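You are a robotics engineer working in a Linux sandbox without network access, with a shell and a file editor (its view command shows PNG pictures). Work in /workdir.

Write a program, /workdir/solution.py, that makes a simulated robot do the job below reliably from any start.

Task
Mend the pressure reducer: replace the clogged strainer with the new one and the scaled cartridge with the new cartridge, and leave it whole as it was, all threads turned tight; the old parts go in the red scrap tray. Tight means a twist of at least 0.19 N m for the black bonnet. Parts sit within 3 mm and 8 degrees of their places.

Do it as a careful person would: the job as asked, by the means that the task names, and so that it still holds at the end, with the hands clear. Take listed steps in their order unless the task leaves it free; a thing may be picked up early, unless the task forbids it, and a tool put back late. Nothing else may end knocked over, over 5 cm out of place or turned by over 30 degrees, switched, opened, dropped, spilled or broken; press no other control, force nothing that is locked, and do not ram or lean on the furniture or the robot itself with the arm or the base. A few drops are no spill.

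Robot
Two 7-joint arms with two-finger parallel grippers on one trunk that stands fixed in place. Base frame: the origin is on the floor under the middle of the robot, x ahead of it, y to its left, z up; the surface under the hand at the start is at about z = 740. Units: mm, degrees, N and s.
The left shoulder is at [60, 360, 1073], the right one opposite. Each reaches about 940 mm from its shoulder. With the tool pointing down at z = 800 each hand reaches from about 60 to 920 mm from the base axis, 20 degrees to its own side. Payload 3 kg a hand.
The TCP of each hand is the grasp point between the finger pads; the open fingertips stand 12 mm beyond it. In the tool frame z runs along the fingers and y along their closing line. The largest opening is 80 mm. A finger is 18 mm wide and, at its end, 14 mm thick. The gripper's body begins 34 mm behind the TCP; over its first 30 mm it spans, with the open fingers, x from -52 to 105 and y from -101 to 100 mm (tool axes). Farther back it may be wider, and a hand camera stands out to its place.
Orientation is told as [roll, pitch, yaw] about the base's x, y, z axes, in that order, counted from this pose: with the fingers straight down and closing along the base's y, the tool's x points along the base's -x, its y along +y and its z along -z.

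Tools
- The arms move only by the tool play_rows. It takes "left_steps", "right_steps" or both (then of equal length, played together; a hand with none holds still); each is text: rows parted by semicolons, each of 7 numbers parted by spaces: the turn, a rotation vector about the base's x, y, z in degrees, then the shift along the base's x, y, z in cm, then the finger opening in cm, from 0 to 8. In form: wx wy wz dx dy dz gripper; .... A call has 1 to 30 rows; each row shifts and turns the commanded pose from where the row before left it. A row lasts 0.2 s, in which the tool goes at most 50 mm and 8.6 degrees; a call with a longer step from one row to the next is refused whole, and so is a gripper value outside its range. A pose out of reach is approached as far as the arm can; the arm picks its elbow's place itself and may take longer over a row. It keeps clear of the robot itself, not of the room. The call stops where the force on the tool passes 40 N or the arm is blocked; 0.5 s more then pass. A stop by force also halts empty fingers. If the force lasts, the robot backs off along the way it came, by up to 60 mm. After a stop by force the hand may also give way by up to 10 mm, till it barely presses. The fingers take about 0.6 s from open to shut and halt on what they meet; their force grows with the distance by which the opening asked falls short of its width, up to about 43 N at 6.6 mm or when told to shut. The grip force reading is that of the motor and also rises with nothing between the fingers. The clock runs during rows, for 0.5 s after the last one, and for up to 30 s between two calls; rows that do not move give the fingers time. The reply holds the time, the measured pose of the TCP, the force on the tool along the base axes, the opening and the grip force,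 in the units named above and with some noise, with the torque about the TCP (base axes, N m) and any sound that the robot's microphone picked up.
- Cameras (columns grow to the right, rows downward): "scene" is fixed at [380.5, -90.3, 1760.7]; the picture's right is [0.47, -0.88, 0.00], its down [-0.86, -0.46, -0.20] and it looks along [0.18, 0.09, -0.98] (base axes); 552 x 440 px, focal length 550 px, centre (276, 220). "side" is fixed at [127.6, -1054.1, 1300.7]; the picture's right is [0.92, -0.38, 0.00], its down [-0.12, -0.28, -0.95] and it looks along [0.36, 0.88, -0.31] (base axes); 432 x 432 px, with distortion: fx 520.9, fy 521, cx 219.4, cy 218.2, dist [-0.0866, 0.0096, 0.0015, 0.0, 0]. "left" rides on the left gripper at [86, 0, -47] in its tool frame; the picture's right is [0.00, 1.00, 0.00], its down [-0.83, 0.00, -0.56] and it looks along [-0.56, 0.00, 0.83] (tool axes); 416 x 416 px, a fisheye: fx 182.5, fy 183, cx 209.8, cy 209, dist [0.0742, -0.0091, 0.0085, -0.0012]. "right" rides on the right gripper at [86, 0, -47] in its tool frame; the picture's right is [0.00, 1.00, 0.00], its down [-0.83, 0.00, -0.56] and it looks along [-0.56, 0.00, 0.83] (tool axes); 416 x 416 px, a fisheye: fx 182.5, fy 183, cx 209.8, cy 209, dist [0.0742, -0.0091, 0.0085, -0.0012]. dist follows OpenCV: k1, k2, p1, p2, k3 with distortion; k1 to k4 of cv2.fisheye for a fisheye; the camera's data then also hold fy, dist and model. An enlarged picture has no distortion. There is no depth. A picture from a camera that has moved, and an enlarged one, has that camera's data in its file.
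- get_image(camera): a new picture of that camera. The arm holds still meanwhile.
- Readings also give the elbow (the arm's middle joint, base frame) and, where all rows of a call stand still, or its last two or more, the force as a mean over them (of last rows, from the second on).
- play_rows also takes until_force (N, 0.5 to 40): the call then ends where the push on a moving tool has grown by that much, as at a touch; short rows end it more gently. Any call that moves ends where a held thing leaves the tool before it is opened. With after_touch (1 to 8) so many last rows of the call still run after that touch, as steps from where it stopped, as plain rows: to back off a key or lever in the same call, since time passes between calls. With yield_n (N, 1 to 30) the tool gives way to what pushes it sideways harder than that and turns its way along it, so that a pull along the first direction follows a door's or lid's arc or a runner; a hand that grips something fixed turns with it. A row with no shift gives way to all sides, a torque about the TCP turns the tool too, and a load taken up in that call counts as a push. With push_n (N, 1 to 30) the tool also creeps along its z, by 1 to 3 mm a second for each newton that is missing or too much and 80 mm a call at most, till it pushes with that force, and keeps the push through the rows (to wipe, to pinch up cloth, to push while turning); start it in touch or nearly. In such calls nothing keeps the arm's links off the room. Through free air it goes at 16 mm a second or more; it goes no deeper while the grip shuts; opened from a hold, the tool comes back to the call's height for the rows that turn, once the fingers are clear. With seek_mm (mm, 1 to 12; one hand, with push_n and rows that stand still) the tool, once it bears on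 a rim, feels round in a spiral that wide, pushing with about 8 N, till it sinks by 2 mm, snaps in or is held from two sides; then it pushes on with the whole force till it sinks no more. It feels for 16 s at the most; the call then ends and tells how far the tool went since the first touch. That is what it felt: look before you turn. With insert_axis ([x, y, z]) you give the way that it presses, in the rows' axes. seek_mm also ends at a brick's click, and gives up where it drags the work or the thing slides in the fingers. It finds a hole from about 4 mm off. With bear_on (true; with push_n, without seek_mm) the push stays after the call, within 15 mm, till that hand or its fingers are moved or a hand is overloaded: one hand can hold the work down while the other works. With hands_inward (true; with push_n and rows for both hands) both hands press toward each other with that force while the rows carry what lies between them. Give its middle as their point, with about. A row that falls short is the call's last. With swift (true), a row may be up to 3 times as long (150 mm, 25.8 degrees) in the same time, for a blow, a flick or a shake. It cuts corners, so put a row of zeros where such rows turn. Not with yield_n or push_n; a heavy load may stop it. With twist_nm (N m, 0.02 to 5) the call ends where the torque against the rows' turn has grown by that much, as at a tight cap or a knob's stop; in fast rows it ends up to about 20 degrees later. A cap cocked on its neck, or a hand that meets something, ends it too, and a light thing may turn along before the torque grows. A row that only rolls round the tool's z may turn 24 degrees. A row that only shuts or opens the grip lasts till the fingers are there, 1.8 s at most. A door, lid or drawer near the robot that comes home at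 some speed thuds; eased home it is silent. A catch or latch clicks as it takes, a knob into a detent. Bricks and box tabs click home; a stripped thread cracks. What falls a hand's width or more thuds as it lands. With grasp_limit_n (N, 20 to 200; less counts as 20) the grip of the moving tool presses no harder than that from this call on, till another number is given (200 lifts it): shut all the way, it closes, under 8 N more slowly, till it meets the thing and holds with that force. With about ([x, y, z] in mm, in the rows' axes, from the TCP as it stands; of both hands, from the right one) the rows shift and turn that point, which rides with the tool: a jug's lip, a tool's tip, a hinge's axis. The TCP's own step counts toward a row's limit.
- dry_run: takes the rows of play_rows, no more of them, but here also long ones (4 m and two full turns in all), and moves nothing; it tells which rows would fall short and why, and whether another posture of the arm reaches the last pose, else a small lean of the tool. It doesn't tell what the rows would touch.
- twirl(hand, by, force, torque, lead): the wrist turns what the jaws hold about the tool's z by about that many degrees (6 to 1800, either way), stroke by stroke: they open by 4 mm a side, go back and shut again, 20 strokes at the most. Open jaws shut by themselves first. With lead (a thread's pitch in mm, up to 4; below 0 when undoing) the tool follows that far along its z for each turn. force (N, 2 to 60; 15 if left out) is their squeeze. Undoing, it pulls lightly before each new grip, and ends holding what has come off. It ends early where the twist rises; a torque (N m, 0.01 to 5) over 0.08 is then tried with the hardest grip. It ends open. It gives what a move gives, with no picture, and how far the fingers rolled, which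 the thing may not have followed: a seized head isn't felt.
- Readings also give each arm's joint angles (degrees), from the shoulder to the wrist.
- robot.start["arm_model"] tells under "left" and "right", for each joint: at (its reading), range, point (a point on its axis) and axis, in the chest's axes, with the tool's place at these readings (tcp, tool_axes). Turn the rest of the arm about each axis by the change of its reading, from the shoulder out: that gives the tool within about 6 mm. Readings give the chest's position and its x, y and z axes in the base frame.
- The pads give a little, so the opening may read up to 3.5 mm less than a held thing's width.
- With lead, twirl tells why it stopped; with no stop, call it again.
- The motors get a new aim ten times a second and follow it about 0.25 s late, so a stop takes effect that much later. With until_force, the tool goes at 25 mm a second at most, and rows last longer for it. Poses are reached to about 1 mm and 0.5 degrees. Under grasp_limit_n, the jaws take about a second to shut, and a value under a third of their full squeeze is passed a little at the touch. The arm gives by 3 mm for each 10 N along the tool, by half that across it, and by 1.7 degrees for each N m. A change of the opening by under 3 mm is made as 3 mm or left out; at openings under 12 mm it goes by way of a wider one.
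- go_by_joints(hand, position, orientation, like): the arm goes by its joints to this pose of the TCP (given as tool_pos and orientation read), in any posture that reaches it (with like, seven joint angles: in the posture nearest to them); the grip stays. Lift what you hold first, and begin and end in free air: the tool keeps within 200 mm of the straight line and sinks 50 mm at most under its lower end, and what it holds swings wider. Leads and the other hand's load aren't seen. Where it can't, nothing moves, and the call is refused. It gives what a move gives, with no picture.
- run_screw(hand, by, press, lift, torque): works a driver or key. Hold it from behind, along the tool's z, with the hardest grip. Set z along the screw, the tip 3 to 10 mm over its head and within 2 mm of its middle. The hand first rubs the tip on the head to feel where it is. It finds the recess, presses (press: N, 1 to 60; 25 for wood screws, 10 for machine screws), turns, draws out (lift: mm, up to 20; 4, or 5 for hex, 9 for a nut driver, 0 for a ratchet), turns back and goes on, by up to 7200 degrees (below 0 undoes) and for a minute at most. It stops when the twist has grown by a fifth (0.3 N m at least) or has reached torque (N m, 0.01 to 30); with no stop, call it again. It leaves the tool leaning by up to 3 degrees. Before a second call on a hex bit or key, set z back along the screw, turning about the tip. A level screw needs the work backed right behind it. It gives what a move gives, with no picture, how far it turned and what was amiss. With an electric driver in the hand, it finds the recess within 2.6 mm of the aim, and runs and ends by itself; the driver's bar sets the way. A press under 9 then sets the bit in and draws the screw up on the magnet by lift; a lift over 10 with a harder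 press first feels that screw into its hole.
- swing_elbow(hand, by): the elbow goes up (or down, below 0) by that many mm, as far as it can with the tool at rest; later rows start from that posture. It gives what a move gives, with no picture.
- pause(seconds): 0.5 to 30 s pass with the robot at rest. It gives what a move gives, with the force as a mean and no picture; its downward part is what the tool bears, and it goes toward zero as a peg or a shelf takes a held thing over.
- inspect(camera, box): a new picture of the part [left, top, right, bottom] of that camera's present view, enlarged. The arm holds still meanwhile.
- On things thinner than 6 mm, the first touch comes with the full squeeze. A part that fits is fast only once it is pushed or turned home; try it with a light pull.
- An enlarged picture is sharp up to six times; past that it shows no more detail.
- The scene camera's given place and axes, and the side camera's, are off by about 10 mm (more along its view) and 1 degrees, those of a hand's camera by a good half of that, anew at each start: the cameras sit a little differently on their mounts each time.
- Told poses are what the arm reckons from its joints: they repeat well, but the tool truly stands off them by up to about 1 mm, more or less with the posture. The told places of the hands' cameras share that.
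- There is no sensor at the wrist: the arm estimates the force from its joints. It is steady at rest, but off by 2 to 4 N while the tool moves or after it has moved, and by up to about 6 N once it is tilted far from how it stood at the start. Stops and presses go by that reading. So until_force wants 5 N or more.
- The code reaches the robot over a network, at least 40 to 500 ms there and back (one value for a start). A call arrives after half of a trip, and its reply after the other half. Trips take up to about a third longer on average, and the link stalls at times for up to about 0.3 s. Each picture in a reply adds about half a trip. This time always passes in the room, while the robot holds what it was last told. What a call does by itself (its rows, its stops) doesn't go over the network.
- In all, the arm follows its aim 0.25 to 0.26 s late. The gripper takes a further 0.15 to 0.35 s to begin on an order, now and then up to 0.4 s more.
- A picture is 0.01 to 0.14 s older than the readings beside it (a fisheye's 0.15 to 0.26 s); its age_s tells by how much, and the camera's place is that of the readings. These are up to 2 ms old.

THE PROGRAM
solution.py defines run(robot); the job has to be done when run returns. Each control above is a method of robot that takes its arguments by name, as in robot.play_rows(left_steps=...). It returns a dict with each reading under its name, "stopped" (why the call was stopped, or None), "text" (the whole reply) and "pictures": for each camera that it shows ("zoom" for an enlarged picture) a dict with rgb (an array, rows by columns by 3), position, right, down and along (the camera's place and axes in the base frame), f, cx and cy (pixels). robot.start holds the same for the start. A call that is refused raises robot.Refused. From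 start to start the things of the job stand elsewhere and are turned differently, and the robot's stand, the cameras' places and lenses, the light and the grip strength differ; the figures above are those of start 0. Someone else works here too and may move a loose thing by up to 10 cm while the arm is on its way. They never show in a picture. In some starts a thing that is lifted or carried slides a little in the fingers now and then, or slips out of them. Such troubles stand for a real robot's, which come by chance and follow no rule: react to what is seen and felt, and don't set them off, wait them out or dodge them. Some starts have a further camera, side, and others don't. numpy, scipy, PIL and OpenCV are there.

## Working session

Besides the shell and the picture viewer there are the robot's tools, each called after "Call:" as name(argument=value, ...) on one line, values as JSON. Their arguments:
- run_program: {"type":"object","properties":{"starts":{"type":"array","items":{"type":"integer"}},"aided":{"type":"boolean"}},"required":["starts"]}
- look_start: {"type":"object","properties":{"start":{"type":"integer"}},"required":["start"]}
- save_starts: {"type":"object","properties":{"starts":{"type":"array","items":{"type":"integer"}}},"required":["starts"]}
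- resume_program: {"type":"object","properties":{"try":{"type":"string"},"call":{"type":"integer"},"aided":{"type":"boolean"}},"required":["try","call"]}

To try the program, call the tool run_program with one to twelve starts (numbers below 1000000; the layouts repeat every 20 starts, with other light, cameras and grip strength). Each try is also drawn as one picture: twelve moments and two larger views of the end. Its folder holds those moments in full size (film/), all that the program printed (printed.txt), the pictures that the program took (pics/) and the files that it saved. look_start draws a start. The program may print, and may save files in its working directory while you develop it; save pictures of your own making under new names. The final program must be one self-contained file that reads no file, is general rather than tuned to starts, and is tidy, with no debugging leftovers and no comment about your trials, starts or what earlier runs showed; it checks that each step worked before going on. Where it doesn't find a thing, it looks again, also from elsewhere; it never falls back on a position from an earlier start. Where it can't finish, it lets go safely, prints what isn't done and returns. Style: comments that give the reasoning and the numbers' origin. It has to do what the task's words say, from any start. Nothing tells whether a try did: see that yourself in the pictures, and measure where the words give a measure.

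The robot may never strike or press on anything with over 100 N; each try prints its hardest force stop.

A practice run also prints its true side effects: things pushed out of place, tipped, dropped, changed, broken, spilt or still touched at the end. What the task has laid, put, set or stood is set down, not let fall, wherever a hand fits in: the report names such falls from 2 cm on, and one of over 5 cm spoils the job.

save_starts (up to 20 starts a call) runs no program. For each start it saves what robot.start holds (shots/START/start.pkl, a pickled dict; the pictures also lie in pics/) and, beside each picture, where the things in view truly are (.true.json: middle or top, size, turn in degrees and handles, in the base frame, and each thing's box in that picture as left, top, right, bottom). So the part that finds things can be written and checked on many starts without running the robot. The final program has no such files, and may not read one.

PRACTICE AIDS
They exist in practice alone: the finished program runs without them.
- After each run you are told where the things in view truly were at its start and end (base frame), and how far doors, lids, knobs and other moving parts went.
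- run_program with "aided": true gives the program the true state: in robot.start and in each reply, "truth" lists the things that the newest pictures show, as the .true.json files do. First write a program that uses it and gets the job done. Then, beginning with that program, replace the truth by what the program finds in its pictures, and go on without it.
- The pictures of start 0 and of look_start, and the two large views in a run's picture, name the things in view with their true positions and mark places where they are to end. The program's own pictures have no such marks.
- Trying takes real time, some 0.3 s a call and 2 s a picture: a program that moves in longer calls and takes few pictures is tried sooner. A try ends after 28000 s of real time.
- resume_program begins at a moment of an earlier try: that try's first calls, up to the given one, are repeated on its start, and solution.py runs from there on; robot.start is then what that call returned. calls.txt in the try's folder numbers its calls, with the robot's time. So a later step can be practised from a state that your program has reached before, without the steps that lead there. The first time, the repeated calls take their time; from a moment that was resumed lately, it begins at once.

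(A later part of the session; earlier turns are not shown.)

```bash
cd /workdir && ls dev dev/src && wc -l dev/src/*.py solution.py && grep -n "len(steps) + 21" -B25 -A40 dev/src/p2.py
```

```text
dev:
a1.py
ab.png
ab.py
b1.py
b2.py
b3.py
ba.py
ba2.py
build.sh
c1.py
c2.py
c3.py
clean_031.py
clean_034.py
clean_036.py
clean_042.py
col.py
colours.pkl
data.py
drops.py
e1.py
e10.py
e2.py
e3.py
e4.py
e5.py
e6.py
e7.py
e8.py
e9.py
ed.py
g1.py
g2.py
g3.py
g4.py
g5.py
g6.py
hough.py
idn.py
lib0.py
m.png
m1.png
m2.png
m203.png
m231.png
maps.py
mb.png
models.py
mont.py
mounts.pkl
moves.py
out.pkl
p1_old.py
p1_v2.py
p1_v3.py
p1_v4.py
p1_v5.py
p1_v6.py
p1_v7.py
p2_old.py
p2_v2.py
p2_v3.py
p2_v4.py
p2_v5.py
p2_v6.py
p2_v7.py
p2_v8.py
s1.py
s2.py
s3.py
s4.py
s5.py
s6.py
s7.py
s8.py
sh2.py
show.py
sight.pkl
sol.py
springs.pkl
src
summ.py
t1.py
t10.py
t2.py
t3.py
t4.py
t5.py
t6.py
t7.py
t8.py
t9.py
vis.py

dev/src:
dbg.py
p1.py
p2.py
x1.py
x2.py
x3.py
x4.py
x5.py
x6.py
x7.py
   104 dev/src/dbg.py
   644 dev/src/p1.py
  1086 dev/src/p2.py
    36 dev/src/x1.py
    40 dev/src/x2.py
    24 dev/src/x3.py
    34 dev/src/x4.py
    34 dev/src/x5.py
    19 dev/src/x6.py
    41 dev/src/x7.py
  1730 solution.py
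  3792 total
1003-        if verb == 'scrap':
1004-            return self.in_tray(body)
1005-        if name == 'bonnet':
1006-            return self.on_thread(body) and (self.tight or verb == 'fit')
1007-        off = body.foot - self.seated(name).foot
1008-        return abs(off[2]) < PARTS[name].doubt and np.linalg.norm(off[:2]) < 4 and body.tilt < 7
1009-
1010-    def undone(self):
1011-        steps = SCRAP + REBUILD if self.emptied else TAKE_OFF + SCRAP
1012-        return [step for step in steps if not self.is_done(*step)] + ([] if self.emptied else REBUILD)
1013-
1014-    def recover(self):
1015-        """After a trouble: opens fingers that hold nothing or can't lift it, and rises."""
1016-        arm = self.arm
1017-        arm.read(self.robot.pause(seconds=2))
1018-        if self.held and (not self.gripping() or self.holds_on_thread()):
1019-            self.lost[self.held], self.fallen, self.held = self.carried(), self.held, None
1020-        if not self.held:
1021-            arm.grip(min(80, max(arm.opening, arm.gap + 20)))
1022-        arm.rise(arm.aim[2] + 30, step=8)
1023-
1024-    def work_through(self, steps):
1025-        """Works on the first step that isn't done, or has come undone, till all are; with 20 goes to spare."""
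1026-        doing = {'take off': self.take_off, 'scrap': self.scrap, 'fit': self.fit, 'tighten': self.tighten}
1027-        troubled = False
1028:        for _ in range(len(steps) + 21):
1029-            try:
1030-                if troubled:
1031-                    troubled = False
1032-                    self.recover()
1033-                self.arm.unwind()
1034-                self.find_lost()
1035-                verb, name = next((step for step in steps if not self.is_done(*step)), (None, None))
1036-                if verb is None:
1037-                    return
1038-                if not self.held:
1039-                    self.pick(name)
1040-                # A part that lay, or was only in the way, is first stood on the mat.
1041-                doing[verb]() if self.held == name and self.fit_grip else self.park()
1042-                self.doubted.clear()
1043-            except Trouble as trouble:
1044-                print(f'Trouble: {trouble}')
1045-                troubled = True
1046-        raise GiveUp('it keeps going wrong')
1047-
1048-    def mend(self):
1049-        for _ in range(4):
1050-            try:
1051-                self.survey()
1052-                break
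1053-            except Trouble as trouble:
1054-                print(f'Trouble: {trouble}')
1055-        else:
1056-            raise GiveUp('the bench could not be mapped')
1057-        self.work_through(TAKE_OFF + SCRAP)
1058-        self.emptied = True
1059-        self.work_through(REBUILD)
1060-        for name in OLD:
1061-            self.recheck(name)
1062-        self.work_through(SCRAP)
1063-
1064-    def withdraw(self):
1065-        """Sets down what the hand still holds, on the mat or else right where it is, and lifts the hand clear."""
1066-        arm, hitches = self.arm, (Trouble, GiveUp, self.robot.Refused)
1067-        with contextlib.suppress(*hitches):
1068-            if self.held and self.gripping() and not self.holds_on_thread():
```

```bash
cd /workdir && sed -n 1,420p dev/src/p2.py
```

```text
# ------------------------------------------------------------------------------------------- room

def block(low, high, step):
    """Points on the faces of a box."""
    points = lattice(*(np.linspace(a, b, math.ceil((b - a) / step) + 1) for a, b in zip(low, high)))
    return points[np.any((points == low) | (points == high), axis=1)]


# The gripper's body, its plug, the camera's stalk, the wrist and the last links, in tool axes. The
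# task gives the first 30 mm; the rest was measured in the side camera. All reach 4 mm too far forward.
GRIPPER = np.vstack([block((-22, -101, -110), (22, 101, -30), 12), block((-52, -18, -85), (-22, 18, -36), 12),
                     block((22, -18, -100), (115, 18, -36), 12), block((-50, -85, -170), (50, 85, -101), 20),
                     *(Solid.circle(r, z, 20) for r, z in ((75, -166), (95, -166), (115, -166), (115, -200),
                                                           (115, -245), (115, -290)))])


def hand_shape(opening):
    """Points of the hand, with fingertips 1 mm longer than they are."""
    finger = np.vstack([block((-9, 0, -2), (9, 14, 13), 7), block((-9, 6, -30), (9, 26, -12), 9)]) + [0, opening / 2, 0]
    return np.vstack([GRIPPER, finger, finger * [1, -1, 1]])


class Room:
    """A map of how high things stand, as it is and with everything grown sideways by 1 to 5 cells."""

    CELL = 4

    def __init__(self, corner, heights):
        self.corner = corner
        self.grown = np.dstack([cv2.dilate(heights, disc(cells)) for cells in range(6)]) + corner[2]

    @classmethod
    def cells(cls, points, corner, shape):
        places = (points - corner) / cls.CELL + 0.5
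        return tuple(np.clip(places[..., k], 0, shape[k] - 1).astype(int) for k in (0, 1))

    def rise(self, points):
        """How far the points have to rise to clear each of the maps."""
        return (self.grown[self.cells(points, self.corner, self.grown.shape)] - points[:, 2:]).max(0)

    def clearance(self, points):
        """How far they could stray sideways, up to 20 mm. Below zero they touch something."""
        return self.CELL * (np.sum(self.rise(points) <= 0) - 1)


MARGIN = 45   # parts are kept this far from the mat's edges: two radii of the widest


class Bench:
    """The bench round the valve. Whatever hides the green mat in all the views counts as in the way."""

    def __init__(self, centre, views):
        self.centre, self.tray = centre, None
        reach = np.arange(-400, 401, Room.CELL)
        self.ground = (centre + lattice(reach, reach, [0])).reshape(len(reach), len(reach), 3)
        green = np.zeros(self.ground.shape[:2], bool)
        for view in views:
            # Within 50 degrees of straight down the camera has none of the hand in view.
            steep = np.linalg.norm((self.ground - view.eye)[..., :2], axis=-1) < 1.2 * (view.eye - centre)[2]
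            green |= steep & (sample(view.colour('green'), view.project(self.ground)) > 0.5)
        labels, _ = ndimage.label(ndimage.binary_opening(ndimage.binary_closing(green), disc(2)))
        bare = labels == np.argmax(np.bincount(labels[labels > 0], minlength=2))
        # A strip of mat is over 120 mm deep, and only the leaflet hides its far side over more than 140 mm.
        columns = np.flatnonzero(bare.sum(0) * Room.CELL > 120)
        if len(columns) < 50:
            raise GiveUp('the mat is nowhere to be seen')
        x = self.ground[..., 0]
        far = ndimage.grey_closing(ndimage.grey_opening(np.where(bare, x, -np.inf).max(0)[columns], 15), 35)
        self.behind = x - np.interp(np.arange(len(reach)), columns, far)   # behind the leaflet's foot
        self.edge = np.median(np.where(bare, x, np.inf).min(0)[columns])   # the bench's front
        self.top = (x >= self.edge) & (self.behind < 0)
        self.mat = self.top & (np.arange(len(reach)) >= columns[0]) & (np.arange(len(reach)) <= columns[-1])
        self.inland = ndimage.distance_transform_edt(self.mat) * Room.CELL
        self.clutter = self.mat & ~bare
        blue = self.ground[sample(views[-1].colour('blue'), views[-1].project(self.ground + UP * BASE_HEIGHT)) > 0.5]
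        # The pipes run the way in which the outline of their base plate takes in the most blue.
        self.pipe_heading = np.argmax([within(blue, centre, way, BASE_HALF + 3).clip(0, 6).sum() for way in range(180)])
        self.clutter &= within(self.ground, centre, self.pipe_heading, BASE_HALF) < -10

    @property
    def level(self):
        return self.centre[2]

    def cell(self, points):
        return Room.cells(points, self.ground[0, 0], self.ground.shape)

    def explain(self, body):
        """A part that has been found explains the patch where it and its shadow hide the mat."""
        self.clutter &= np.linalg.norm((self.ground - body.centre)[..., :2], axis=-1) > body.solid.radius + 12

    def room(self, bodies, clutter=40.0):
        """The other job's fittings are up to 40 mm high. The leaflet is 265, and leans back by 0.45 mm a mm."""
        heights = np.maximum(clutter * self.clutter, np.clip(self.behind / 0.45, 0, 280))
        heights[within(self.ground, self.centre, self.pipe_heading, BASE_HALF) > -2] = BASE_HEIGHT
        if self.tray:
            inside = within(self.ground, *self.tray, TRAY_HALF)
            heights[inside > -1] = TRAY_HEIGHT
            heights[inside > 8] = TRAY_FLOOR
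        for body in bodies:
            skin = body.skin(5)
            np.maximum.at(heights, self.cell(skin), skin[:, 2] - self.level)
        return Room(self.ground[0, 0], heights.astype(np.float32))

    def spots(self, arms):
        """Places on the mat, 16 mm apart and handy for those arms, each with a cost. Ahead and to the
        right of the valve, what slips is least likely to roll off the bench or out of reach."""
        best = self.centre + [100, -70, 0]
        return [(spot, 0.04 * math.dist(spot, best)) for spot in self.ground[::4, ::4][self.inland[::4, ::4] > MARGIN]
                if 60 < math.dist(spot, self.centre) < 260 and all(arm.handy(spot) for arm in arms)]

    def tray_ends(self):
        """Two places 48 mm apart: the 38 mm parts then clear each other and the walls by 8 mm or more."""
        centre, heading = self.tray
        ends = [centre + UP * TRAY_FLOOR + way * direction(90, heading) for way in (24, -24)]
        return sorted(ends, key=lambda end: -math.dist(end, self.centre))


# A pose of the hand. Its cost is weighed against the worth of its clearance, which is 7 for the
# first 4 mm, 12 for 12 mm and 15 at the most.
Pose = namedtuple('Pose', 'pos angles cost')
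AMPLE = 11   # the merit of a plain grasp with 12 mm of clearance


def ranked(poses, room, shape):
    """Yields (merit, pose) for the poses in which the shape touches nothing, the best first.
    A pose is only tried against the map once it could be the best."""
    queue = sorted((pose.cost - 15, index, False, pose) for index, pose in enumerate(poses))
    while queue:
        rank, index, tried, pose = heapq.heappop(queue)
        if tried:
            yield -rank, pose
        elif (clearance := room.clearance(pose.pos + shape @ attitude(pose.angles).T)) >= 0:
            heapq.heappush(queue, (pose.cost - 15 * math.sqrt(clearance / 20), index, True, pose))


YAWS = np.arange(-55, 186, 15)    # the right wrist turns that far at any place on the mat; the left mirrors it
PAD = 3                           # the middle of the 18 mm square pads, along the tool's z
SWEEP = 200                       # a leaning hand takes up this much room beside its part
SPARE = 6                         # the open fingers pass a part by this much on each side
TIPPING = 25                      # by their outlines, the parts tip over at 22 to 38 degrees


def opening_for(name):
    return 2 * (PARTS[name].solid.radius + SPARE)


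def fingers_for(name):
    """The hand, opened for that part."""
    return hand_shape(opening_for(name))


def lean_of(axis):
    """The pitch of the hand at which an axis, given in tool axes, points straight up."""
    return math.degrees(math.atan2(axis[0], -axis[2]))


def grasps(name, body, mirror=1):
    """Poses in which the fingers straddle the part.

    An upright part is held above its hold, so that it can be fitted; the hand leans only for room.
    One that lies is taken by its waist, with the hand leaning as far towards its top as it can. The
    bench leaves the gripper's body about 50 degrees on the plug's side and 25 on the camera's, so
    what is more than that can't be made up for when the part is set down, and counts double.
    """
    part, yaws = PARTS[name], mirror * YAWS
    if 12 <= body.tilt < 168:
        heading = math.degrees(math.atan2(body.axis[1], body.axis[0]))
        yaws = [yaw for yaw in heading + np.arange(-360, 361, 180) if -105 < mirror * yaw < 235]
    poses, rolls = [], (0, -10, 10) if 45 < body.tilt < 135 else (0,)
    for angles in itertools.product(rolls, (0, -15, -28, 15, 30, 40, 45, 50), yaws):
        rot = attitude(angles)
        lean = lean_of(body.axis @ rot)
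        if name in REVERSIBLE:
            lean = (lean + 90) % 180 - 90
        cost = 0.6 * abs(angles[0]) + 0.1 * abs(angles[1]) + 0.3 * (abs(lean) + max(0, lean - 50, -lean - 25))
        if body.upright:
            along = part.hold + 9 * (abs(body.axis @ rot[:, 0]) + abs(body.axis @ rot[:, 2]))
        else:
            along = part.waist if body.tilt < 150 else part.solid.height - part.waist
        # Drawn back a little, the fingertips may clear what they would otherwise touch.
        for back in (0, 1.5) if body.upright else (0, 1.5, 3, 4.5, 6):
            pos = body.foot + body.axis * along - rot[:, 2] * (PAD + back)
            poses.append(Pose(pos, np.array(angles), cost + back))
    return poses


def shoves(name, body, room, whole, edge, mirror=1):
    """Yields (pose, shift, whether to press) by which the shut fingers move a part to where it can be
    grasped. They push it from behind or, if they don't fit there, draw it along under their tips.
    room is without the part and whole with it. It may roll on by 100 mm, but not to x = edge."""
    skin, shape, fingers, shifts = body.skin(23), hand_shape(0), fingers_for(name), []
    allowed = max(room.rise(skin)[0], 0) + 3   # the map knows no overhangs, so it may start out under a pipe
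    for way in (direction(90, heading) for heading in range(0, 360, 15)):
        for length in range(20, 141, 20):
            if room.rise(skin + length * way)[0] > allowed or body.centre[0] + (length + 100) * way[0] < edge:
                break
            moved = body.carried(np.eye(3), (length - 15) * way)   # it may lag or veer by that much
            if best := next(ranked(grasps(name, moved, mirror), room, fingers), None):
                shifts.append((0.3 * length - best[0], length * way))
                break
    for press, (_, shift) in itertools.product((False, True), sorted(shifts, key=lambda entry: entry[0])):
        way = unit(shift)
        if press:
            tips = [skin[np.argmax(skin @ (UP + forward * way))] - UP for forward in (0.1, 0.5)]
        else:
            behind = body.centre + way * (((skin - body.centre) @ way).min() - 20)
            tips = [np.array([*behind[:2], z]) for z in np.arange(skin[:, 2].min() + 3, body.centre[2] + 2, 5)]
        poses = [Pose(tip - 12 * attitude(angles)[:, 2], np.array(angles), 0.1 * abs(angles[1]) + index)
                 for index, tip in enumerate(tips) for angles in itertools.product((0,), (0, -20, 20), mirror * YAWS)]
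        for _, pose in ranked(poses, room if press else whole, shape):
            points = pose.pos + shape @ attitude(pose.angles).T
            if all(room.clearance(points + share * (shift + 10 * way)) >= 0 for share in np.linspace(0, 1, 20)):
                yield pose, shift + 10 * way, press


# -------------------------------------------------------------------------------------------- arm

class Arm:
    """Moves one hand in straight lines to a place and a [roll, pitch, yaw]."""

    def __init__(self, robot, side):
        self.robot, self.side, self.opening = robot, side, 80
        self.mirror = 1 if side == 'right' else -1
        self.rest = np.array([400, -480 * self.mirror, NOMINAL_BENCH + 410])   # out of the other's way
        self.mount, self.mat, self.last_wide = np.zeros(6), None, None         # of its camera
        self.read(robot.start)
        self.aim, self.aim_angles, self.first_joints = self.pos, self.angles, self.joints

    def read(self, reply):
        names = 'tool_pos', 'orientation', 'finger_gap', 'torque', 'joint angles'
        self.pos, self.angles, self.gap, self.torque, self.joints = (
            np.array(reply[f'{self.side}_{name}'], float) for name in names)
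        lowest = self.mirror * YAWS.mean() - 180
        self.angles[2] = (self.angles[2] - lowest) % 360 + lowest
        self.rot = attitude(self.angles)

    def offset(self, point):
        """The level way from the shoulder to the point."""
        return point[:2] - [60, -360 * self.mirror]

    def handy(self, point):
        """Pointing down, the hand gets 805 mm from the shoulder at the bench, and less higher up."""
        return np.linalg.norm(self.offset(point)) < 765

    def reckon(self, share):
        """The commanded pose is never told. After a stop it is taken from the measured one, and in
        free air it is drawn halfway there, so that no error stays."""
        self.aim = self.aim + share * (self.pos - self.aim)
        self.aim_angles = self.aim_angles + share * (self.angles - self.aim_angles)

    def rows(self, pos, angles, step, swing):
        """Rows from the commanded pose on. The robot reads two decimals, so each row makes up for
        the rounding before it. A still row at the end lets the arm settle."""
        count = math.ceil(max(math.dist(pos, self.aim) / step, math.dist(angles, self.aim_angles) / swing, 1))
        rows, at, rot = [], self.aim, attitude(self.aim_angles)
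        for pose in np.linspace([*self.aim, *self.aim_angles], [*pos, *angles], count + 1)[1:]:
            spin = Rotation.from_matrix(attitude(pose[3:]) @ rot.T).as_rotvec(degrees=True).round(2)
            shift = ((pose[:3] - at) / 10).round(2)
            at, rot = at + 10 * shift, turn(spin) @ rot
            rows.append([*spin, *shift])
        return rows + [[0] * 6]

    def steps(self, rows):
        text = '; '.join(' '.join(f'{value:.2f}' for value in (*row, self.opening / 10)) for row in rows)
        return {f'{self.side}_steps': text}

    def play(self, rows, **options):
        """Gives whether the rows ended at a touch that was asked for."""
        for first in range(0, len(rows), 30):
            reply = self.robot.play_rows(**self.steps(rows[first:first + 30]), **options)
            self.read(reply)
            if reply['stopped'] or 'push_n' in options:
                self.reckon(1)
                if 'push_n' in options or 'was asked' in reply['stopped']:
                    return True
                raise Trouble(reply['stopped'].split(';')[0])
        return False

    def go(self, pos=None, angles=None, step=20, swing=8, **options):
        pos = self.aim if pos is None else np.array(pos, float)
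        angles = self.aim_angles if angles is None else np.array(angles, float)
        if self.play(self.rows(pos, angles, step, swing), **options):
            return True
        self.aim, self.aim_angles = pos, angles
        if np.linalg.norm(self.pos - pos) > 8:
            self.reckon(1)
            raise OutOfReach('the arm fell short')
        return False

    def rise(self, height, step=20):
        """Straight up to that height, or as far as the arm gets."""
        if height > self.aim[2] + 1:
            with contextlib.suppress(OutOfReach):
                self.go([*self.aim[:2], height], step=step)

    def unwind(self):
        """Leaning far outward can flip the wrist over (joint 5), and straight moves don't undo that."""
        if abs(self.joints[4]) > 90:
            self.rise(self.rest[2] - 80)
            with contextlib.suppress(self.robot.Refused):
                self.read(self.robot.go_by_joints(hand=self.side, position=self.rest.tolist(), orientation=[0, 0, 0],
                                                  like=self.first_joints.tolist()))
                self.reckon(1)

    def reaches(self, pos, angles, height):
        """Whether the arm gets to that height over the pose, and down to it."""
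        over = max(height - pos[2], 0)
        rows = self.rows(pos + over * UP, np.array(angles, float), 100, 30) + [[0, 0, 0, 0, 0, -over / 10]]
        return 'every row is in reach' in self.robot.dry_run(**self.steps(rows))['text']

    def grip(self, opening, **options):
        self.opening = opening
        self.play([[0] * 6], **options)


# ---------------------------------------------------------------------------------------- looking

SURE = 0.35   # a true fit scores over 0.45, and one that has missed its part under 0.25
# From the valve: over it, where the camera has the whole mat in view, and then round about.
VANTAGES = [(86, 0, 300), (0, 0, 300), (60, 150, 300), (60, -150, 300), (110, -260, 320), (-30, -130, 280)]


class Scene:
    """Knows where everything is, keeps that up to date by looking, and moves the hand through it."""

    def __init__(self, robot):
        self.robot, self.left, self.right = robot, Arm(robot, 'left'), Arm(robot, 'right')
        self.arm, self.bench = self.right, None
        self.things = {}       # the bodies whose place is known, but for the held one
        self.lost = {}         # parts that have to be found, each as it was last seen
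        self.fallen = None     # the one of them that slipped out of the fingers
        self.doubted = set()   # parts that have been looked for during the present step
        self.held, self.in_hand, self.width = None, None, 0   # its name, body in tool axes and width at the pads

    def carried(self):
        return self.in_hand.carried(self.arm.rot, self.arm.pos)

    def others(self, name):
        """All that may hide the named thing."""
        bodies = [body for other, body in self.things.items() if other != name]
        if self.held not in (None, name):
            bodies.append(self.carried())
        return bodies + [self.bench.tray] if self.bench.tray and name != 'tray' else bodies

    def seated(self, name, raised=0):
        return Body(PARTS[name].solid, self.bench.centre + UP * (PARTS[name].seat + raised))

    def in_valve(self, body, reach=15):
        return np.linalg.norm((body.centre - self.bench.centre)[:2]) < reach and body.centre[2] > self.bench.level + 45

    def in_tray(self, body):
        tray = self.bench.tray
        return tray is not None and within(body.centre, *tray, TRAY_HALF) > 8 and body.centre[2] < tray.centre[2] + 60

    def loose(self):
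        return {name: body for name, body in self.things.items() if name in PARTS and not self.in_valve(body)}

    def gripping(self):
        """Whether the shut fingers stand at the part's width. The pads give by up to 3.5 mm."""
        return abs(self.arm.gap - self.width + 1.5) < 3.5

    def shape(self, opening):
        """The hand with what it holds, in tool axes."""
        hand = hand_shape(opening)
        return np.vstack([hand, self.in_hand.skin(61)]) if self.held else hand

    def room(self):
        return self.bench.room([*self.things.values(), *self.lost.values()])

    def free_height(self):
        """The empty hand passes over the tallest part, wherever on the mat someone may have put that."""
        return 0 if self.held else self.bench.level + BONNET.height + 25

    def travel(self, pos, angles):
        """Up, across and down, clearing all by 8 mm but no higher: what slips then falls the least."""
        arm, room = self.arm, self.room()
        # The fingers may open or close on the way.
        shape = np.vstack([self.shape(opening) for opening in np.linspace(arm.gap, arm.opening, 4)])
        start, end = np.array([*arm.aim[:2], 0, *arm.aim_angles]), np.array([*pos[:2], 0, *angles])
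        path = np.linspace(start, end, int(np.linalg.norm(end - start) / 4) + 2)
        height = max(self.free_height(), *(room.rise(pose[:3] + shape @ attitude(pose[3:]).T)[3] + 8 for pose in path))
        step = 12 if self.held else 30
        arm.rise(height, step)
        arm.go([*pos[:2], max(height, pos[2])], angles, step)
        arm.reckon(0.5)
        if height > pos[2] and arm.go(pos, angles, step, until_force=12):
            raise Trouble('the hand met something on the way down')
        if self.held and not self.gripping():
            raise Trouble('it slipped out')

    def take_arm_for(self, point):
        """The right arm does the job. The left one only fetches what has got out of its reach."""
        arm = self.left if point[1] > 0 and not self.right.handy(point) else self.right
        if arm is not self.arm and not self.held:
            self.travel(self.arm.rest, [0, 0, 0])
            self.arm = arm

    def view(self, picture):
        arm = self.arm
        return View(picture, arm.mount, Hand(arm.pos, arm.rot, arm.gap), arm.mat)

    def wide(self):
        arm = self.arm
        picture = self.robot.get_image(camera=arm.side)['pictures'][arm.side]
        if self.bench is None:
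            arm.mat = mat_colour(picture)
        arm.last_wide = self.view(picture)
        return arm.last_wide

    def zoom(self, body):
        """An enlarged view, 110 mm wide or more: finer detail than that isn't in the outlines."""
        arm, old = self.arm, self.arm.last_wide   # the camera rides on the hand, so an older view can aim it
        centre = old.hand.pos + (body.centre - arm.pos) @ arm.rot @ old.hand.rot.T
        size, half = old.rgb.shape[0], max(55, body.solid.height / 2 + 20)
        side = int(np.clip(2 * old.picture['f'] * math.atan(half / math.dist(centre, old.eye)), size / 6, size * 0.6))
        left, top = (int(at) for at in np.clip(old.project(centre) - side / 2, 0, size - side))
        reply = self.robot.inspect(camera=arm.side, box=[left, top, left + side, top + side])
        return self.view(reply['pictures']['zoom'])
```

```bash
cd /workdir && sed -n 420,780p dev/src/p2.py
```

```text
        return self.view(reply['pictures']['zoom'])

    def look_from(self, pos, angles):
        """Takes the hand there, or higher if something is in the way. False if that is out of reach."""
        shape = self.shape(self.arm.opening) @ attitude(angles).T
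        pos = pos + UP * max(0, self.room().rise(pos + shape)[-1] + 15, self.free_height() - pos[2])
        if reached := self.arm.reaches(pos, angles, 0):
            self.travel(pos, angles)
        return reached

    def views(self, near):
        """Wide views: from where the hand is, from over that point, and from one vantage after another."""
        yield self.wide()
        for pos in (np.array([near[0] + 40, near[1], self.bench.level + 190]), *(self.bench.centre + VANTAGES)):
            self.take_arm_for(pos)
            if self.look_from(pos, [0, 0, 0]):
                yield self.wide()

    def measure(self, name, span=(8, 8, 4), tilt=3):
        """Corrects the place of a thing from a close look. False if it doesn't show there."""
        guess = self.things[name]
        if guess.upright:
            guess = Body.about(guess.solid, guess.centre, UP)
        body, score = fit(self.zoom(guess), guess, self.others(name), np.diag(span), tilt)
        if score > SURE:
            self.things[name] = body
        return score > SURE

    def measure_held(self):
        """Corrects how the part sits in the fingers. It can slide along the pads, but not across them."""
        guess, arm = self.carried(), self.arm
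        view = self.zoom(guess)
        for span, tilt in (((7, 2, 8), 3), ((12, 2, 14), 10)):
            body, score = fit(view, guess, self.others(self.held), arm.rot @ np.diag(span), tilt)
            if score > SURE:
                self.in_hand = body.carried(arm.rot.T, -arm.pos @ arm.rot)
                break
        return self.carried()

    def lose(self, name):
        self.lost[name] = self.things.pop(name)

    def glance(self):
        """Before the hand goes down: someone may have moved a loose part that stands near."""
        view = self.wide()
        for name, body in self.loose().items():
            if name in self.doubted or self.in_tray(body) or np.linalg.norm((body.centre - self.arm.pos)[:2]) > 160:
                continue
            likeness = view.likeness(body, self.others(name))
            if likeness is not None and likeness < 0.2 and not self.measure(name):
                self.doubted.add(name)
                self.lose(name)
                raise Trouble(f'the {name} may have been moved')

    def possible(self, name, body):
        """What stands in the valve shows many rims that could pass for a part, but none gets below its seat."""
        return not self.in_valve(body, 25) or body.skin(23)[:, 2].min() > self.seated(name).foot[2] - 5

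    def confirm(self, name, body):
        """From far off, a corner of the leaflet or a fitting can look like a part. So it is looked at
        from close by: from other sides if something is in front, and leaning back if it is far out."""
        self.lost[name] = body
        self.take_arm_for(body.centre)
        arm = self.arm
        bearing = math.degrees(math.atan2(*arm.offset(body.centre)[::-1]))
        for angles in ([0, 0, 0], [0, -30, bearing], [0, 0, 90 * arm.mirror], [0, 0, 180 * arm.mirror]):
            if self.look_from(body.centre - 100 * attitude(angles)[:, 2], angles):
                seen, score = identify(self.zoom(body), body, self.others(name))
                if score > SURE + 0.1 and self.possible(name, seen):
                    self.things[name] = seen.reversed() if name in REVERSIBLE and seen.tilt > 90 else seen
                    del self.lost[name]
                    return True
        return False

    def recheck(self, name):
        """Looks whether the part is still where it was left. If not, it counts as lost."""
        body = self.things.pop(name)
        self.confirm(name, body)

    def find(self, name, region):
        """Looks for a lost part where it was, back in its seat, and wherever it could rest in that region."""
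        part, bench, last = PARTS[name], self.bench, self.lost[name]
        ground = bench.ground.copy()
        ground[..., 2] = bench.room([], clutter=0).grown[..., 0]
        ground = ground[region & (ground[..., 2] < bench.level + 10)]
        for body in self.loose().values():
            ground = ground[np.linalg.norm((ground - body.centre)[:, :2], axis=1) > body.solid.radius]
        if part.key == 'red':   # a corner of the tray would pass for it
            ground = ground[within(ground, *bench.tray, TRAY_HALF) < -8]
        refuted = []
        for view in self.views(last.centre):
            others, found = self.others(name), []
            for guess in (last, self.seated(name, 4), *suggestions(view, part, ground, [UP], 1),
                          *suggestions(view, part, ground, FEW_AXES, 4)):
                fresh = all(math.dist(guess.centre, body.centre) > 8 for body, _ in found + refuted)
                if fresh and (view.likeness(guess, others) or 0) > 0.1:
                    found.append(identify(self.zoom(guess), guess, others))
                    if found[-1][1] > SURE + 0.2:
                        break
            # A doubtful one is only followed up if it is the best in this view.
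            for rank, (body, score) in enumerate(sorted(found, key=lambda result: -result[1])):
                fresh = all(math.dist(body.centre, other.centre) > 8 for other, _ in refuted)
                placed = region[bench.cell(body.centre)] and self.possible(name, body)
                if fresh and placed and score > SURE - 0.1 * (rank == 0):
                    if self.confirm(name, body):
                        return True
                    self.lost[name] = last
                    refuted.append((body, score))
        return False

    def find_lost(self):
        while self.lost:
            name, last = next(iter(self.lost.items()))
            if not self.find(name, self.bench.top & ~ndimage.binary_dilation(self.bench.clutter, disc(2))):
                if name == self.fallen or not (self.in_valve(last) or self.in_tray(last)):
                    raise GiveUp(f'the {name} is nowhere to be seen')
                self.things[name] = self.lost.pop(name)   # it has gone nowhere else, so it is hidden there
            if name == self.fallen:
                # In its fall it may have knocked the top part off the valve.
                self.fallen = None
                stack = [other for other in self.things if other in PARTS and other not in self.loose()]
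                if stack and name not in stack:
                    self.recheck(max(stack, key=lambda other: self.things[other].skin(61)[:, 2].max()))

    def find_tray(self):
        bench = self.bench
        for view in self.views(bench.tray.centre if bench.tray else bench.centre):
            if tray := fit_tray(view, bench.ground, self.others('tray')):
                bench.tray = tray
                return
        raise GiveUp('the scrap tray is nowhere to be seen')

    def find_bonnet(self):
        """From 340 mm up, above all that stands on the bench, over the middle and then to the sides."""
        arm, part = self.arm, PARTS['bonnet']
        ground = lattice(np.arange(300, 850, 4), np.arange(-500, 500, 4), [NOMINAL_BENCH + part.seat])
        for x, y in ((620, -30), (560, 130), (560, -200), (700, -100)):
            arm.go([x, y * arm.mirror, NOMINAL_BENCH + 340], [0, 0, 0], step=35)
            wide = self.wide()
            for guess in suggestions(wide, part, ground, [UP], 3) if arm.mat is not None else []:
                view = self.zoom(guess)
                body, score = fit(view, guess, [], frame(unit(guess.centre - view.eye)) @ np.diag([14, 14, 40]), 1)
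                if score > SURE:
                    return view, body
        raise GiveUp('the pressure reducer is nowhere to be seen')

    def find_valve(self):
        """Gives the point of the bench under the valve. Seeing the bonnet from many sides tells that,
        and how the camera truly sits."""
        arm, (view, bonnet) = self.arm, self.find_bonnet()
        sightings = [(view, bonnet.centre)]
        # Turns tell the camera's place across the tool, leans along it. The last number is the distance.
        for roll, yaw, away in ((0, 0, 190), (0, -50, 130), (30, 0, 130), (-30, 0, 130), (0, 0, 85),
                                (0, 60, 110), (0, 120, 110), (0, 180, 110)):
            angles = arm.mirror * np.array([roll, 0, yaw])
            with contextlib.suppress(OutOfReach):
                arm.go(bonnet.centre - away * attitude(angles)[:, 2], angles)
            view = self.zoom(bonnet)
            seen, score = fit(view, bonnet, [], np.diag([12, 12, 12]), 1)
            if score > SURE:
                sightings.append((view, seen.centre))
                arm.mount, centre = calibrate(sightings)
                bonnet = Body.about(BONNET, centre, UP)
        if len(sightings) < 7:
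            raise Trouble('the camera could not be calibrated')
        arm.go([*arm.aim[:2], NOMINAL_BENCH + 300], [0, 0, 0])
        return bonnet.foot - UP * PARTS['bonnet'].seat

    def choose(self, poses, room, shape, pitches=()):
        """The best pose that is clear and in reach, at those other pitches too, or None.
        A short turn of the wrist counts a little."""
        now = self.arm.aim_angles[2]
        poses = [Pose(pos, angles, cost + 0.02 * abs(angles[2] - now) + 0.01 * abs(angles[2]))
                 for pos, angles, cost in poses]
        for _, pose in itertools.islice(ranked(poses, room, shape), 60):
            (roll, pitch, yaw), height = pose.angles, max(pose.pos[2] + 60, self.free_height())
            if all(self.arm.reaches(pose.pos, [roll, each, yaw], height) for each in (pitch, *pitches)):
                return pose
        return None

    def feel_bench(self):
        """The camera tells heights to 2 mm, and the fingertips have no more than that to spare. So they
        touch the mat. Gives its level."""
        arm, bench = self.arm, self.bench
        arm.opening = 20
        poses = [Pose(spot + 22 * UP, np.array([0, 0, yaw]), cost)   # the fingertips start 10 mm over the mat
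                 for spot, cost in bench.spots([arm]) for yaw in (0, 90)]
        if pose := self.choose(poses, self.room(), hand_shape(arm.opening) + 8 * UP):
            self.travel(pose.pos + UP * max(PARTS[name].solid.height for name in NEW), pose.angles)
            self.glance()
            if arm.go(pose.pos, step=4, until_force=8):
                raise Trouble('the hand met something on the way down')
            touched = arm.go(pose.pos - 16 * UP, step=1, until_force=6)
            arm.go(arm.pos - 3 * UP, step=1)   # the stop lets the hand ease off; this presses with 9 N at most
            level = arm.pos[2] - 12
            arm.go(pose.pos)
            if touched and abs(level - bench.level) < 4.5:
                return level
        return bench.level   # something was under the fingers, so the camera's word has to do

    def survey(self):
        """Maps the bench. Nothing is taken apart unless all that the job needs is at hand."""
        left, right, centres, views = self.left, self.right, {}, []
        self.bench, self.things, self.lost = None, {}, {}
        self.arm.rise(NOMINAL_BENCH + 300)
        for self.arm, other in ((left, right), (right, left)):
            other.go(other.rest, [0, 0, 0], step=35)
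            centres[self.arm] = centre = self.find_valve()
        for vantage in reversed(VANTAGES[:4]):
            right.go(centre + vantage, step=30)
            views.append(self.wide())
        self.bench = bench = Bench(centre, views)
        self.things = {name: self.seated(name) for name in PARTS if name not in NEW}
        self.things['valve'] = Body(VALVE, centre + UP * VALVE_FOOT)
        self.things['pipes'] = Body.about(PIPES, centre + UP * PIPES_HEIGHT, direction(90, bench.pipe_heading))
        self.find_tray()
        bench.clutter &= within(bench.ground, *bench.tray, TRAY_HALF) < -14
        for name in NEW:
            self.lost[name] = Body(PARTS[name].solid, centre)
            if not self.find(name, bench.top):
                raise GiveUp(f'the {name} is nowhere to be seen')
            bench.explain(self.things[name])
        self.take_arm_for(centre)
        # All heights, and both cameras, are corrected by what the fingers feel.
        level = self.feel_bench()
        for arm, seen in centres.items():
            arm.mount[:3] += UP * (level - seen[2]) @ arm.last_wide.told
        rise = UP * (level - bench.level)
        bench.centre, bench.ground = centre + rise, bench.ground + rise
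        bench.tray = Tray(bench.tray.centre + rise, bench.tray.heading)
        self.things = {name: body.carried(np.eye(3), rise) for name, body in self.things.items()}


# -------------------------------------------------------------------------------------------- job

# The steps in the leaflet's order.
TAKE_OFF = [('take off', name) for name in ('bonnet', 'spring plate', 'spring', 'slip ring')]
SCRAP = [('scrap', name) for name in OLD]
REBUILD = [('fit', name) for name in (*NEW, 'slip ring', 'spring', 'spring plate', 'bonnet')] + [('tighten', 'bonnet')]


class Job(Scene):
    """Plans the grasps and the places for the parts, and works through the steps."""

    def __init__(self, robot):
        super().__init__(robot)
        self.emptied, self.tight = False, False
        self.fit_grip = False   # whether the right hand took the held part upright, by its hold
        self.spurned = []       # points of the mat where a part was set down and didn't stand
        self.pushes = 0         # how often in a row a part has had to be pushed

    # Planning

    def room_for(self, body, without=None):
        """The room without the body itself, and without the valve if it stands in that."""
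        stacked = body.upright and self.in_valve(body)
        return self.bench.room([other for other in self.things.values() if other is not body and other is not without
                                and not (stacked and self.in_valve(other))])

    def placings(self, point, tilt=0):
        """Poses that set the held part on that point, as near to that tilt as the bench lets the gripper
        lean. A lean under 2 degrees is mere noise."""
        lean, floor = lean_of(self.in_hand.axis), self.bench.level - point[2]
        fingers, options = hand_shape(0)[len(GRIPPER):], []
        for pitch in np.linspace(lean if abs(lean) > 2 else 0, -math.copysign(50, lean), 120):
            rot = attitude([0, pitch, 0])
            body = self.in_hand.carried(rot, 0)
            rise = max(body.solid.rest(body.axis) - body.centre[2], floor + 0.2 - (fingers @ rot[2]).min())
            if rise + (GRIPPER @ rot[2]).min() > floor + 2:
                options.append((abs(body.tilt - tilt), pitch, [-body.foot[0], -body.foot[1], rise]))
        _, pitch, offset = min(options)
        return [Pose(point + turn([0, 0, yaw]) @ offset, np.array([0, pitch, yaw]), 0)
                for yaw in self.arm.mirror * YAWS]

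    def setting_shape(self):
        """The hand as it lets go, with its part; all 1 mm up, since the part is meant to touch."""
        return self.shape(opening_for(self.held)) - UP

    def elbow_room(self, extra):
        """How well the hand gets at all the loose parts and into the tray, with extra bodies standing about."""
        scrapped = {name: Body(PARTS[name].solid, end) for name, end in zip(OLD, self.bench.tray_ends())}
        wanted = {**scrapped, **self.loose(), **extra}
        bodies, total = {*self.things.values(), *wanted.values()}, 0
        for name, body in wanted.items():
            best = next(ranked(grasps(name, body), self.bench.room(bodies - {body}), fingers_for(name)), None)
            total += min(best[0], AMPLE) if best else -100
        return total

    def held_at(self, pose):
        return self.in_hand.carried(attitude(pose.angles), pose.pos)

    def left_at(self, pose):
        """The held part, let go in that pose. If it leans by over 15 degrees it may fall back."""
        body = self.held_at(pose)
        return body.toppled() if body.tilt > 15 else body

    def demands(self, tilt):
        """Yields what a parking place should allow for, as the hand's points and its further pitches.

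        A part that ends up lying is taken again with the hand leaning towards its top, so there should
        be room for that as well. Where there is none, room for letting go has to do.
        """
        shape, fingers = self.setting_shape(), fingers_for(self.held)
        first = self.placings(self.bench.centre, tilt)[len(YAWS) // 2]
        if (body := self.left_at(first)).tilt > 15:
            alike = [pose for pose in grasps(self.held, body, self.arm.mirror)
                     if abs(pose.angles[2] - first.angles[2]) < 45]
            bare = Room(self.bench.centre, np.zeros((1, 1), np.float32))
            for _, again in itertools.islice(ranked(alike, bare, fingers), 1):
                points = (again.pos - first.pos + fingers @ attitude(again.angles).T) @ attitude(first.angles)
                yield np.vstack([shape, points]), [again.angles[1]]
        yield shape, []

    def parking_place(self, tilt, shape, pitches):
        """A point of the mat, and a pose for it, that leave the hand room at this part and the others; or None."""
        bench, solid = self.bench, self.in_hand.solid
        room, ample = self.room(), self.elbow_room({}) + AMPLE - 0.1
        ways = [(pose.pos - bench.centre, pose.angles, self.left_at(pose).centre - bench.centre)
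                for pose in self.placings(bench.centre, tilt)]
        fallen = [body.centre for body in self.loose().values() if not body.upright and not self.in_tray(body)]
        places, rated = [], []
        for spot, cost in bench.spots([self.arm, self.right]):
            cost += sum(0.2 * max(0, SWEEP - math.dist(spot, centre)) for centre in fallen)
            cost += 5 * sum(math.dist(spot, other) < 40 for other in self.spurned)
            poses = [Pose(spot + pos, angles, cost) for pos, angles, end in ways
                     if bench.inland[bench.cell(spot + end)] > MARGIN - Room.CELL]
            if room.clearance(Body(solid, spot + UP).skin(61)) > 8:
                places += [(merit, spot, poses) for merit, _ in itertools.islice(ranked(poses, room, shape), 1)]
        for _, spot, poses in sorted(places, key=lambda place: -place[0])[:100]:
            left = self.elbow_room({self.held: Body(solid, spot)})
            rated.append((left, spot, poses))
            if left >= ample and (pose := self.choose(poses, room, shape, pitches)):
                return spot, pose
        for _, spot, poses in sorted(rated, key=lambda place: -place[0])[:10]:
            if pose := self.choose(poses, room, shape, pitches):
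                return spot, pose
        return None

    # Handling

    def hover(self, body, pos):
        """Over a grasp, with the fingertips 13 mm above the part and the camera far enough to see it whole."""
        return pos + UP * max(45, body.skin(61)[:, 2].max() + 25 - pos[2])

    def grasp(self, name, without=None):
        """The best pose to take the part in, as things stand or with that other body gone."""
        body = self.things[name]
        return self.choose(grasps(name, body, self.arm.mirror), self.room_for(body, without), fingers_for(name))

    def shove(self, name):
        """Moves the part with the shut fingers; it has to be found anew then. False if there is no way."""
        arm, body = self.arm, self.things[name]
        arm.opening = 0
        ways = shoves(name, body, self.room_for(body), self.room(), self.bench.edge, arm.mirror)
        for pose, shift, press in itertools.islice(ways, 60):
            if arm.reaches(pose.pos, pose.angles, self.free_height()):
                self.travel(self.hover(body, pose.pos) if press else pose.pos, pose.angles)
                self.lose(name)
                if press and arm.go(pose.pos - 2 * UP, step=1.5, until_force=5):
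                    arm.go(arm.pos - 2 * UP, step=1)   # some 6 N
                arm.go(arm.aim + shift, step=3, until_force=20)
```

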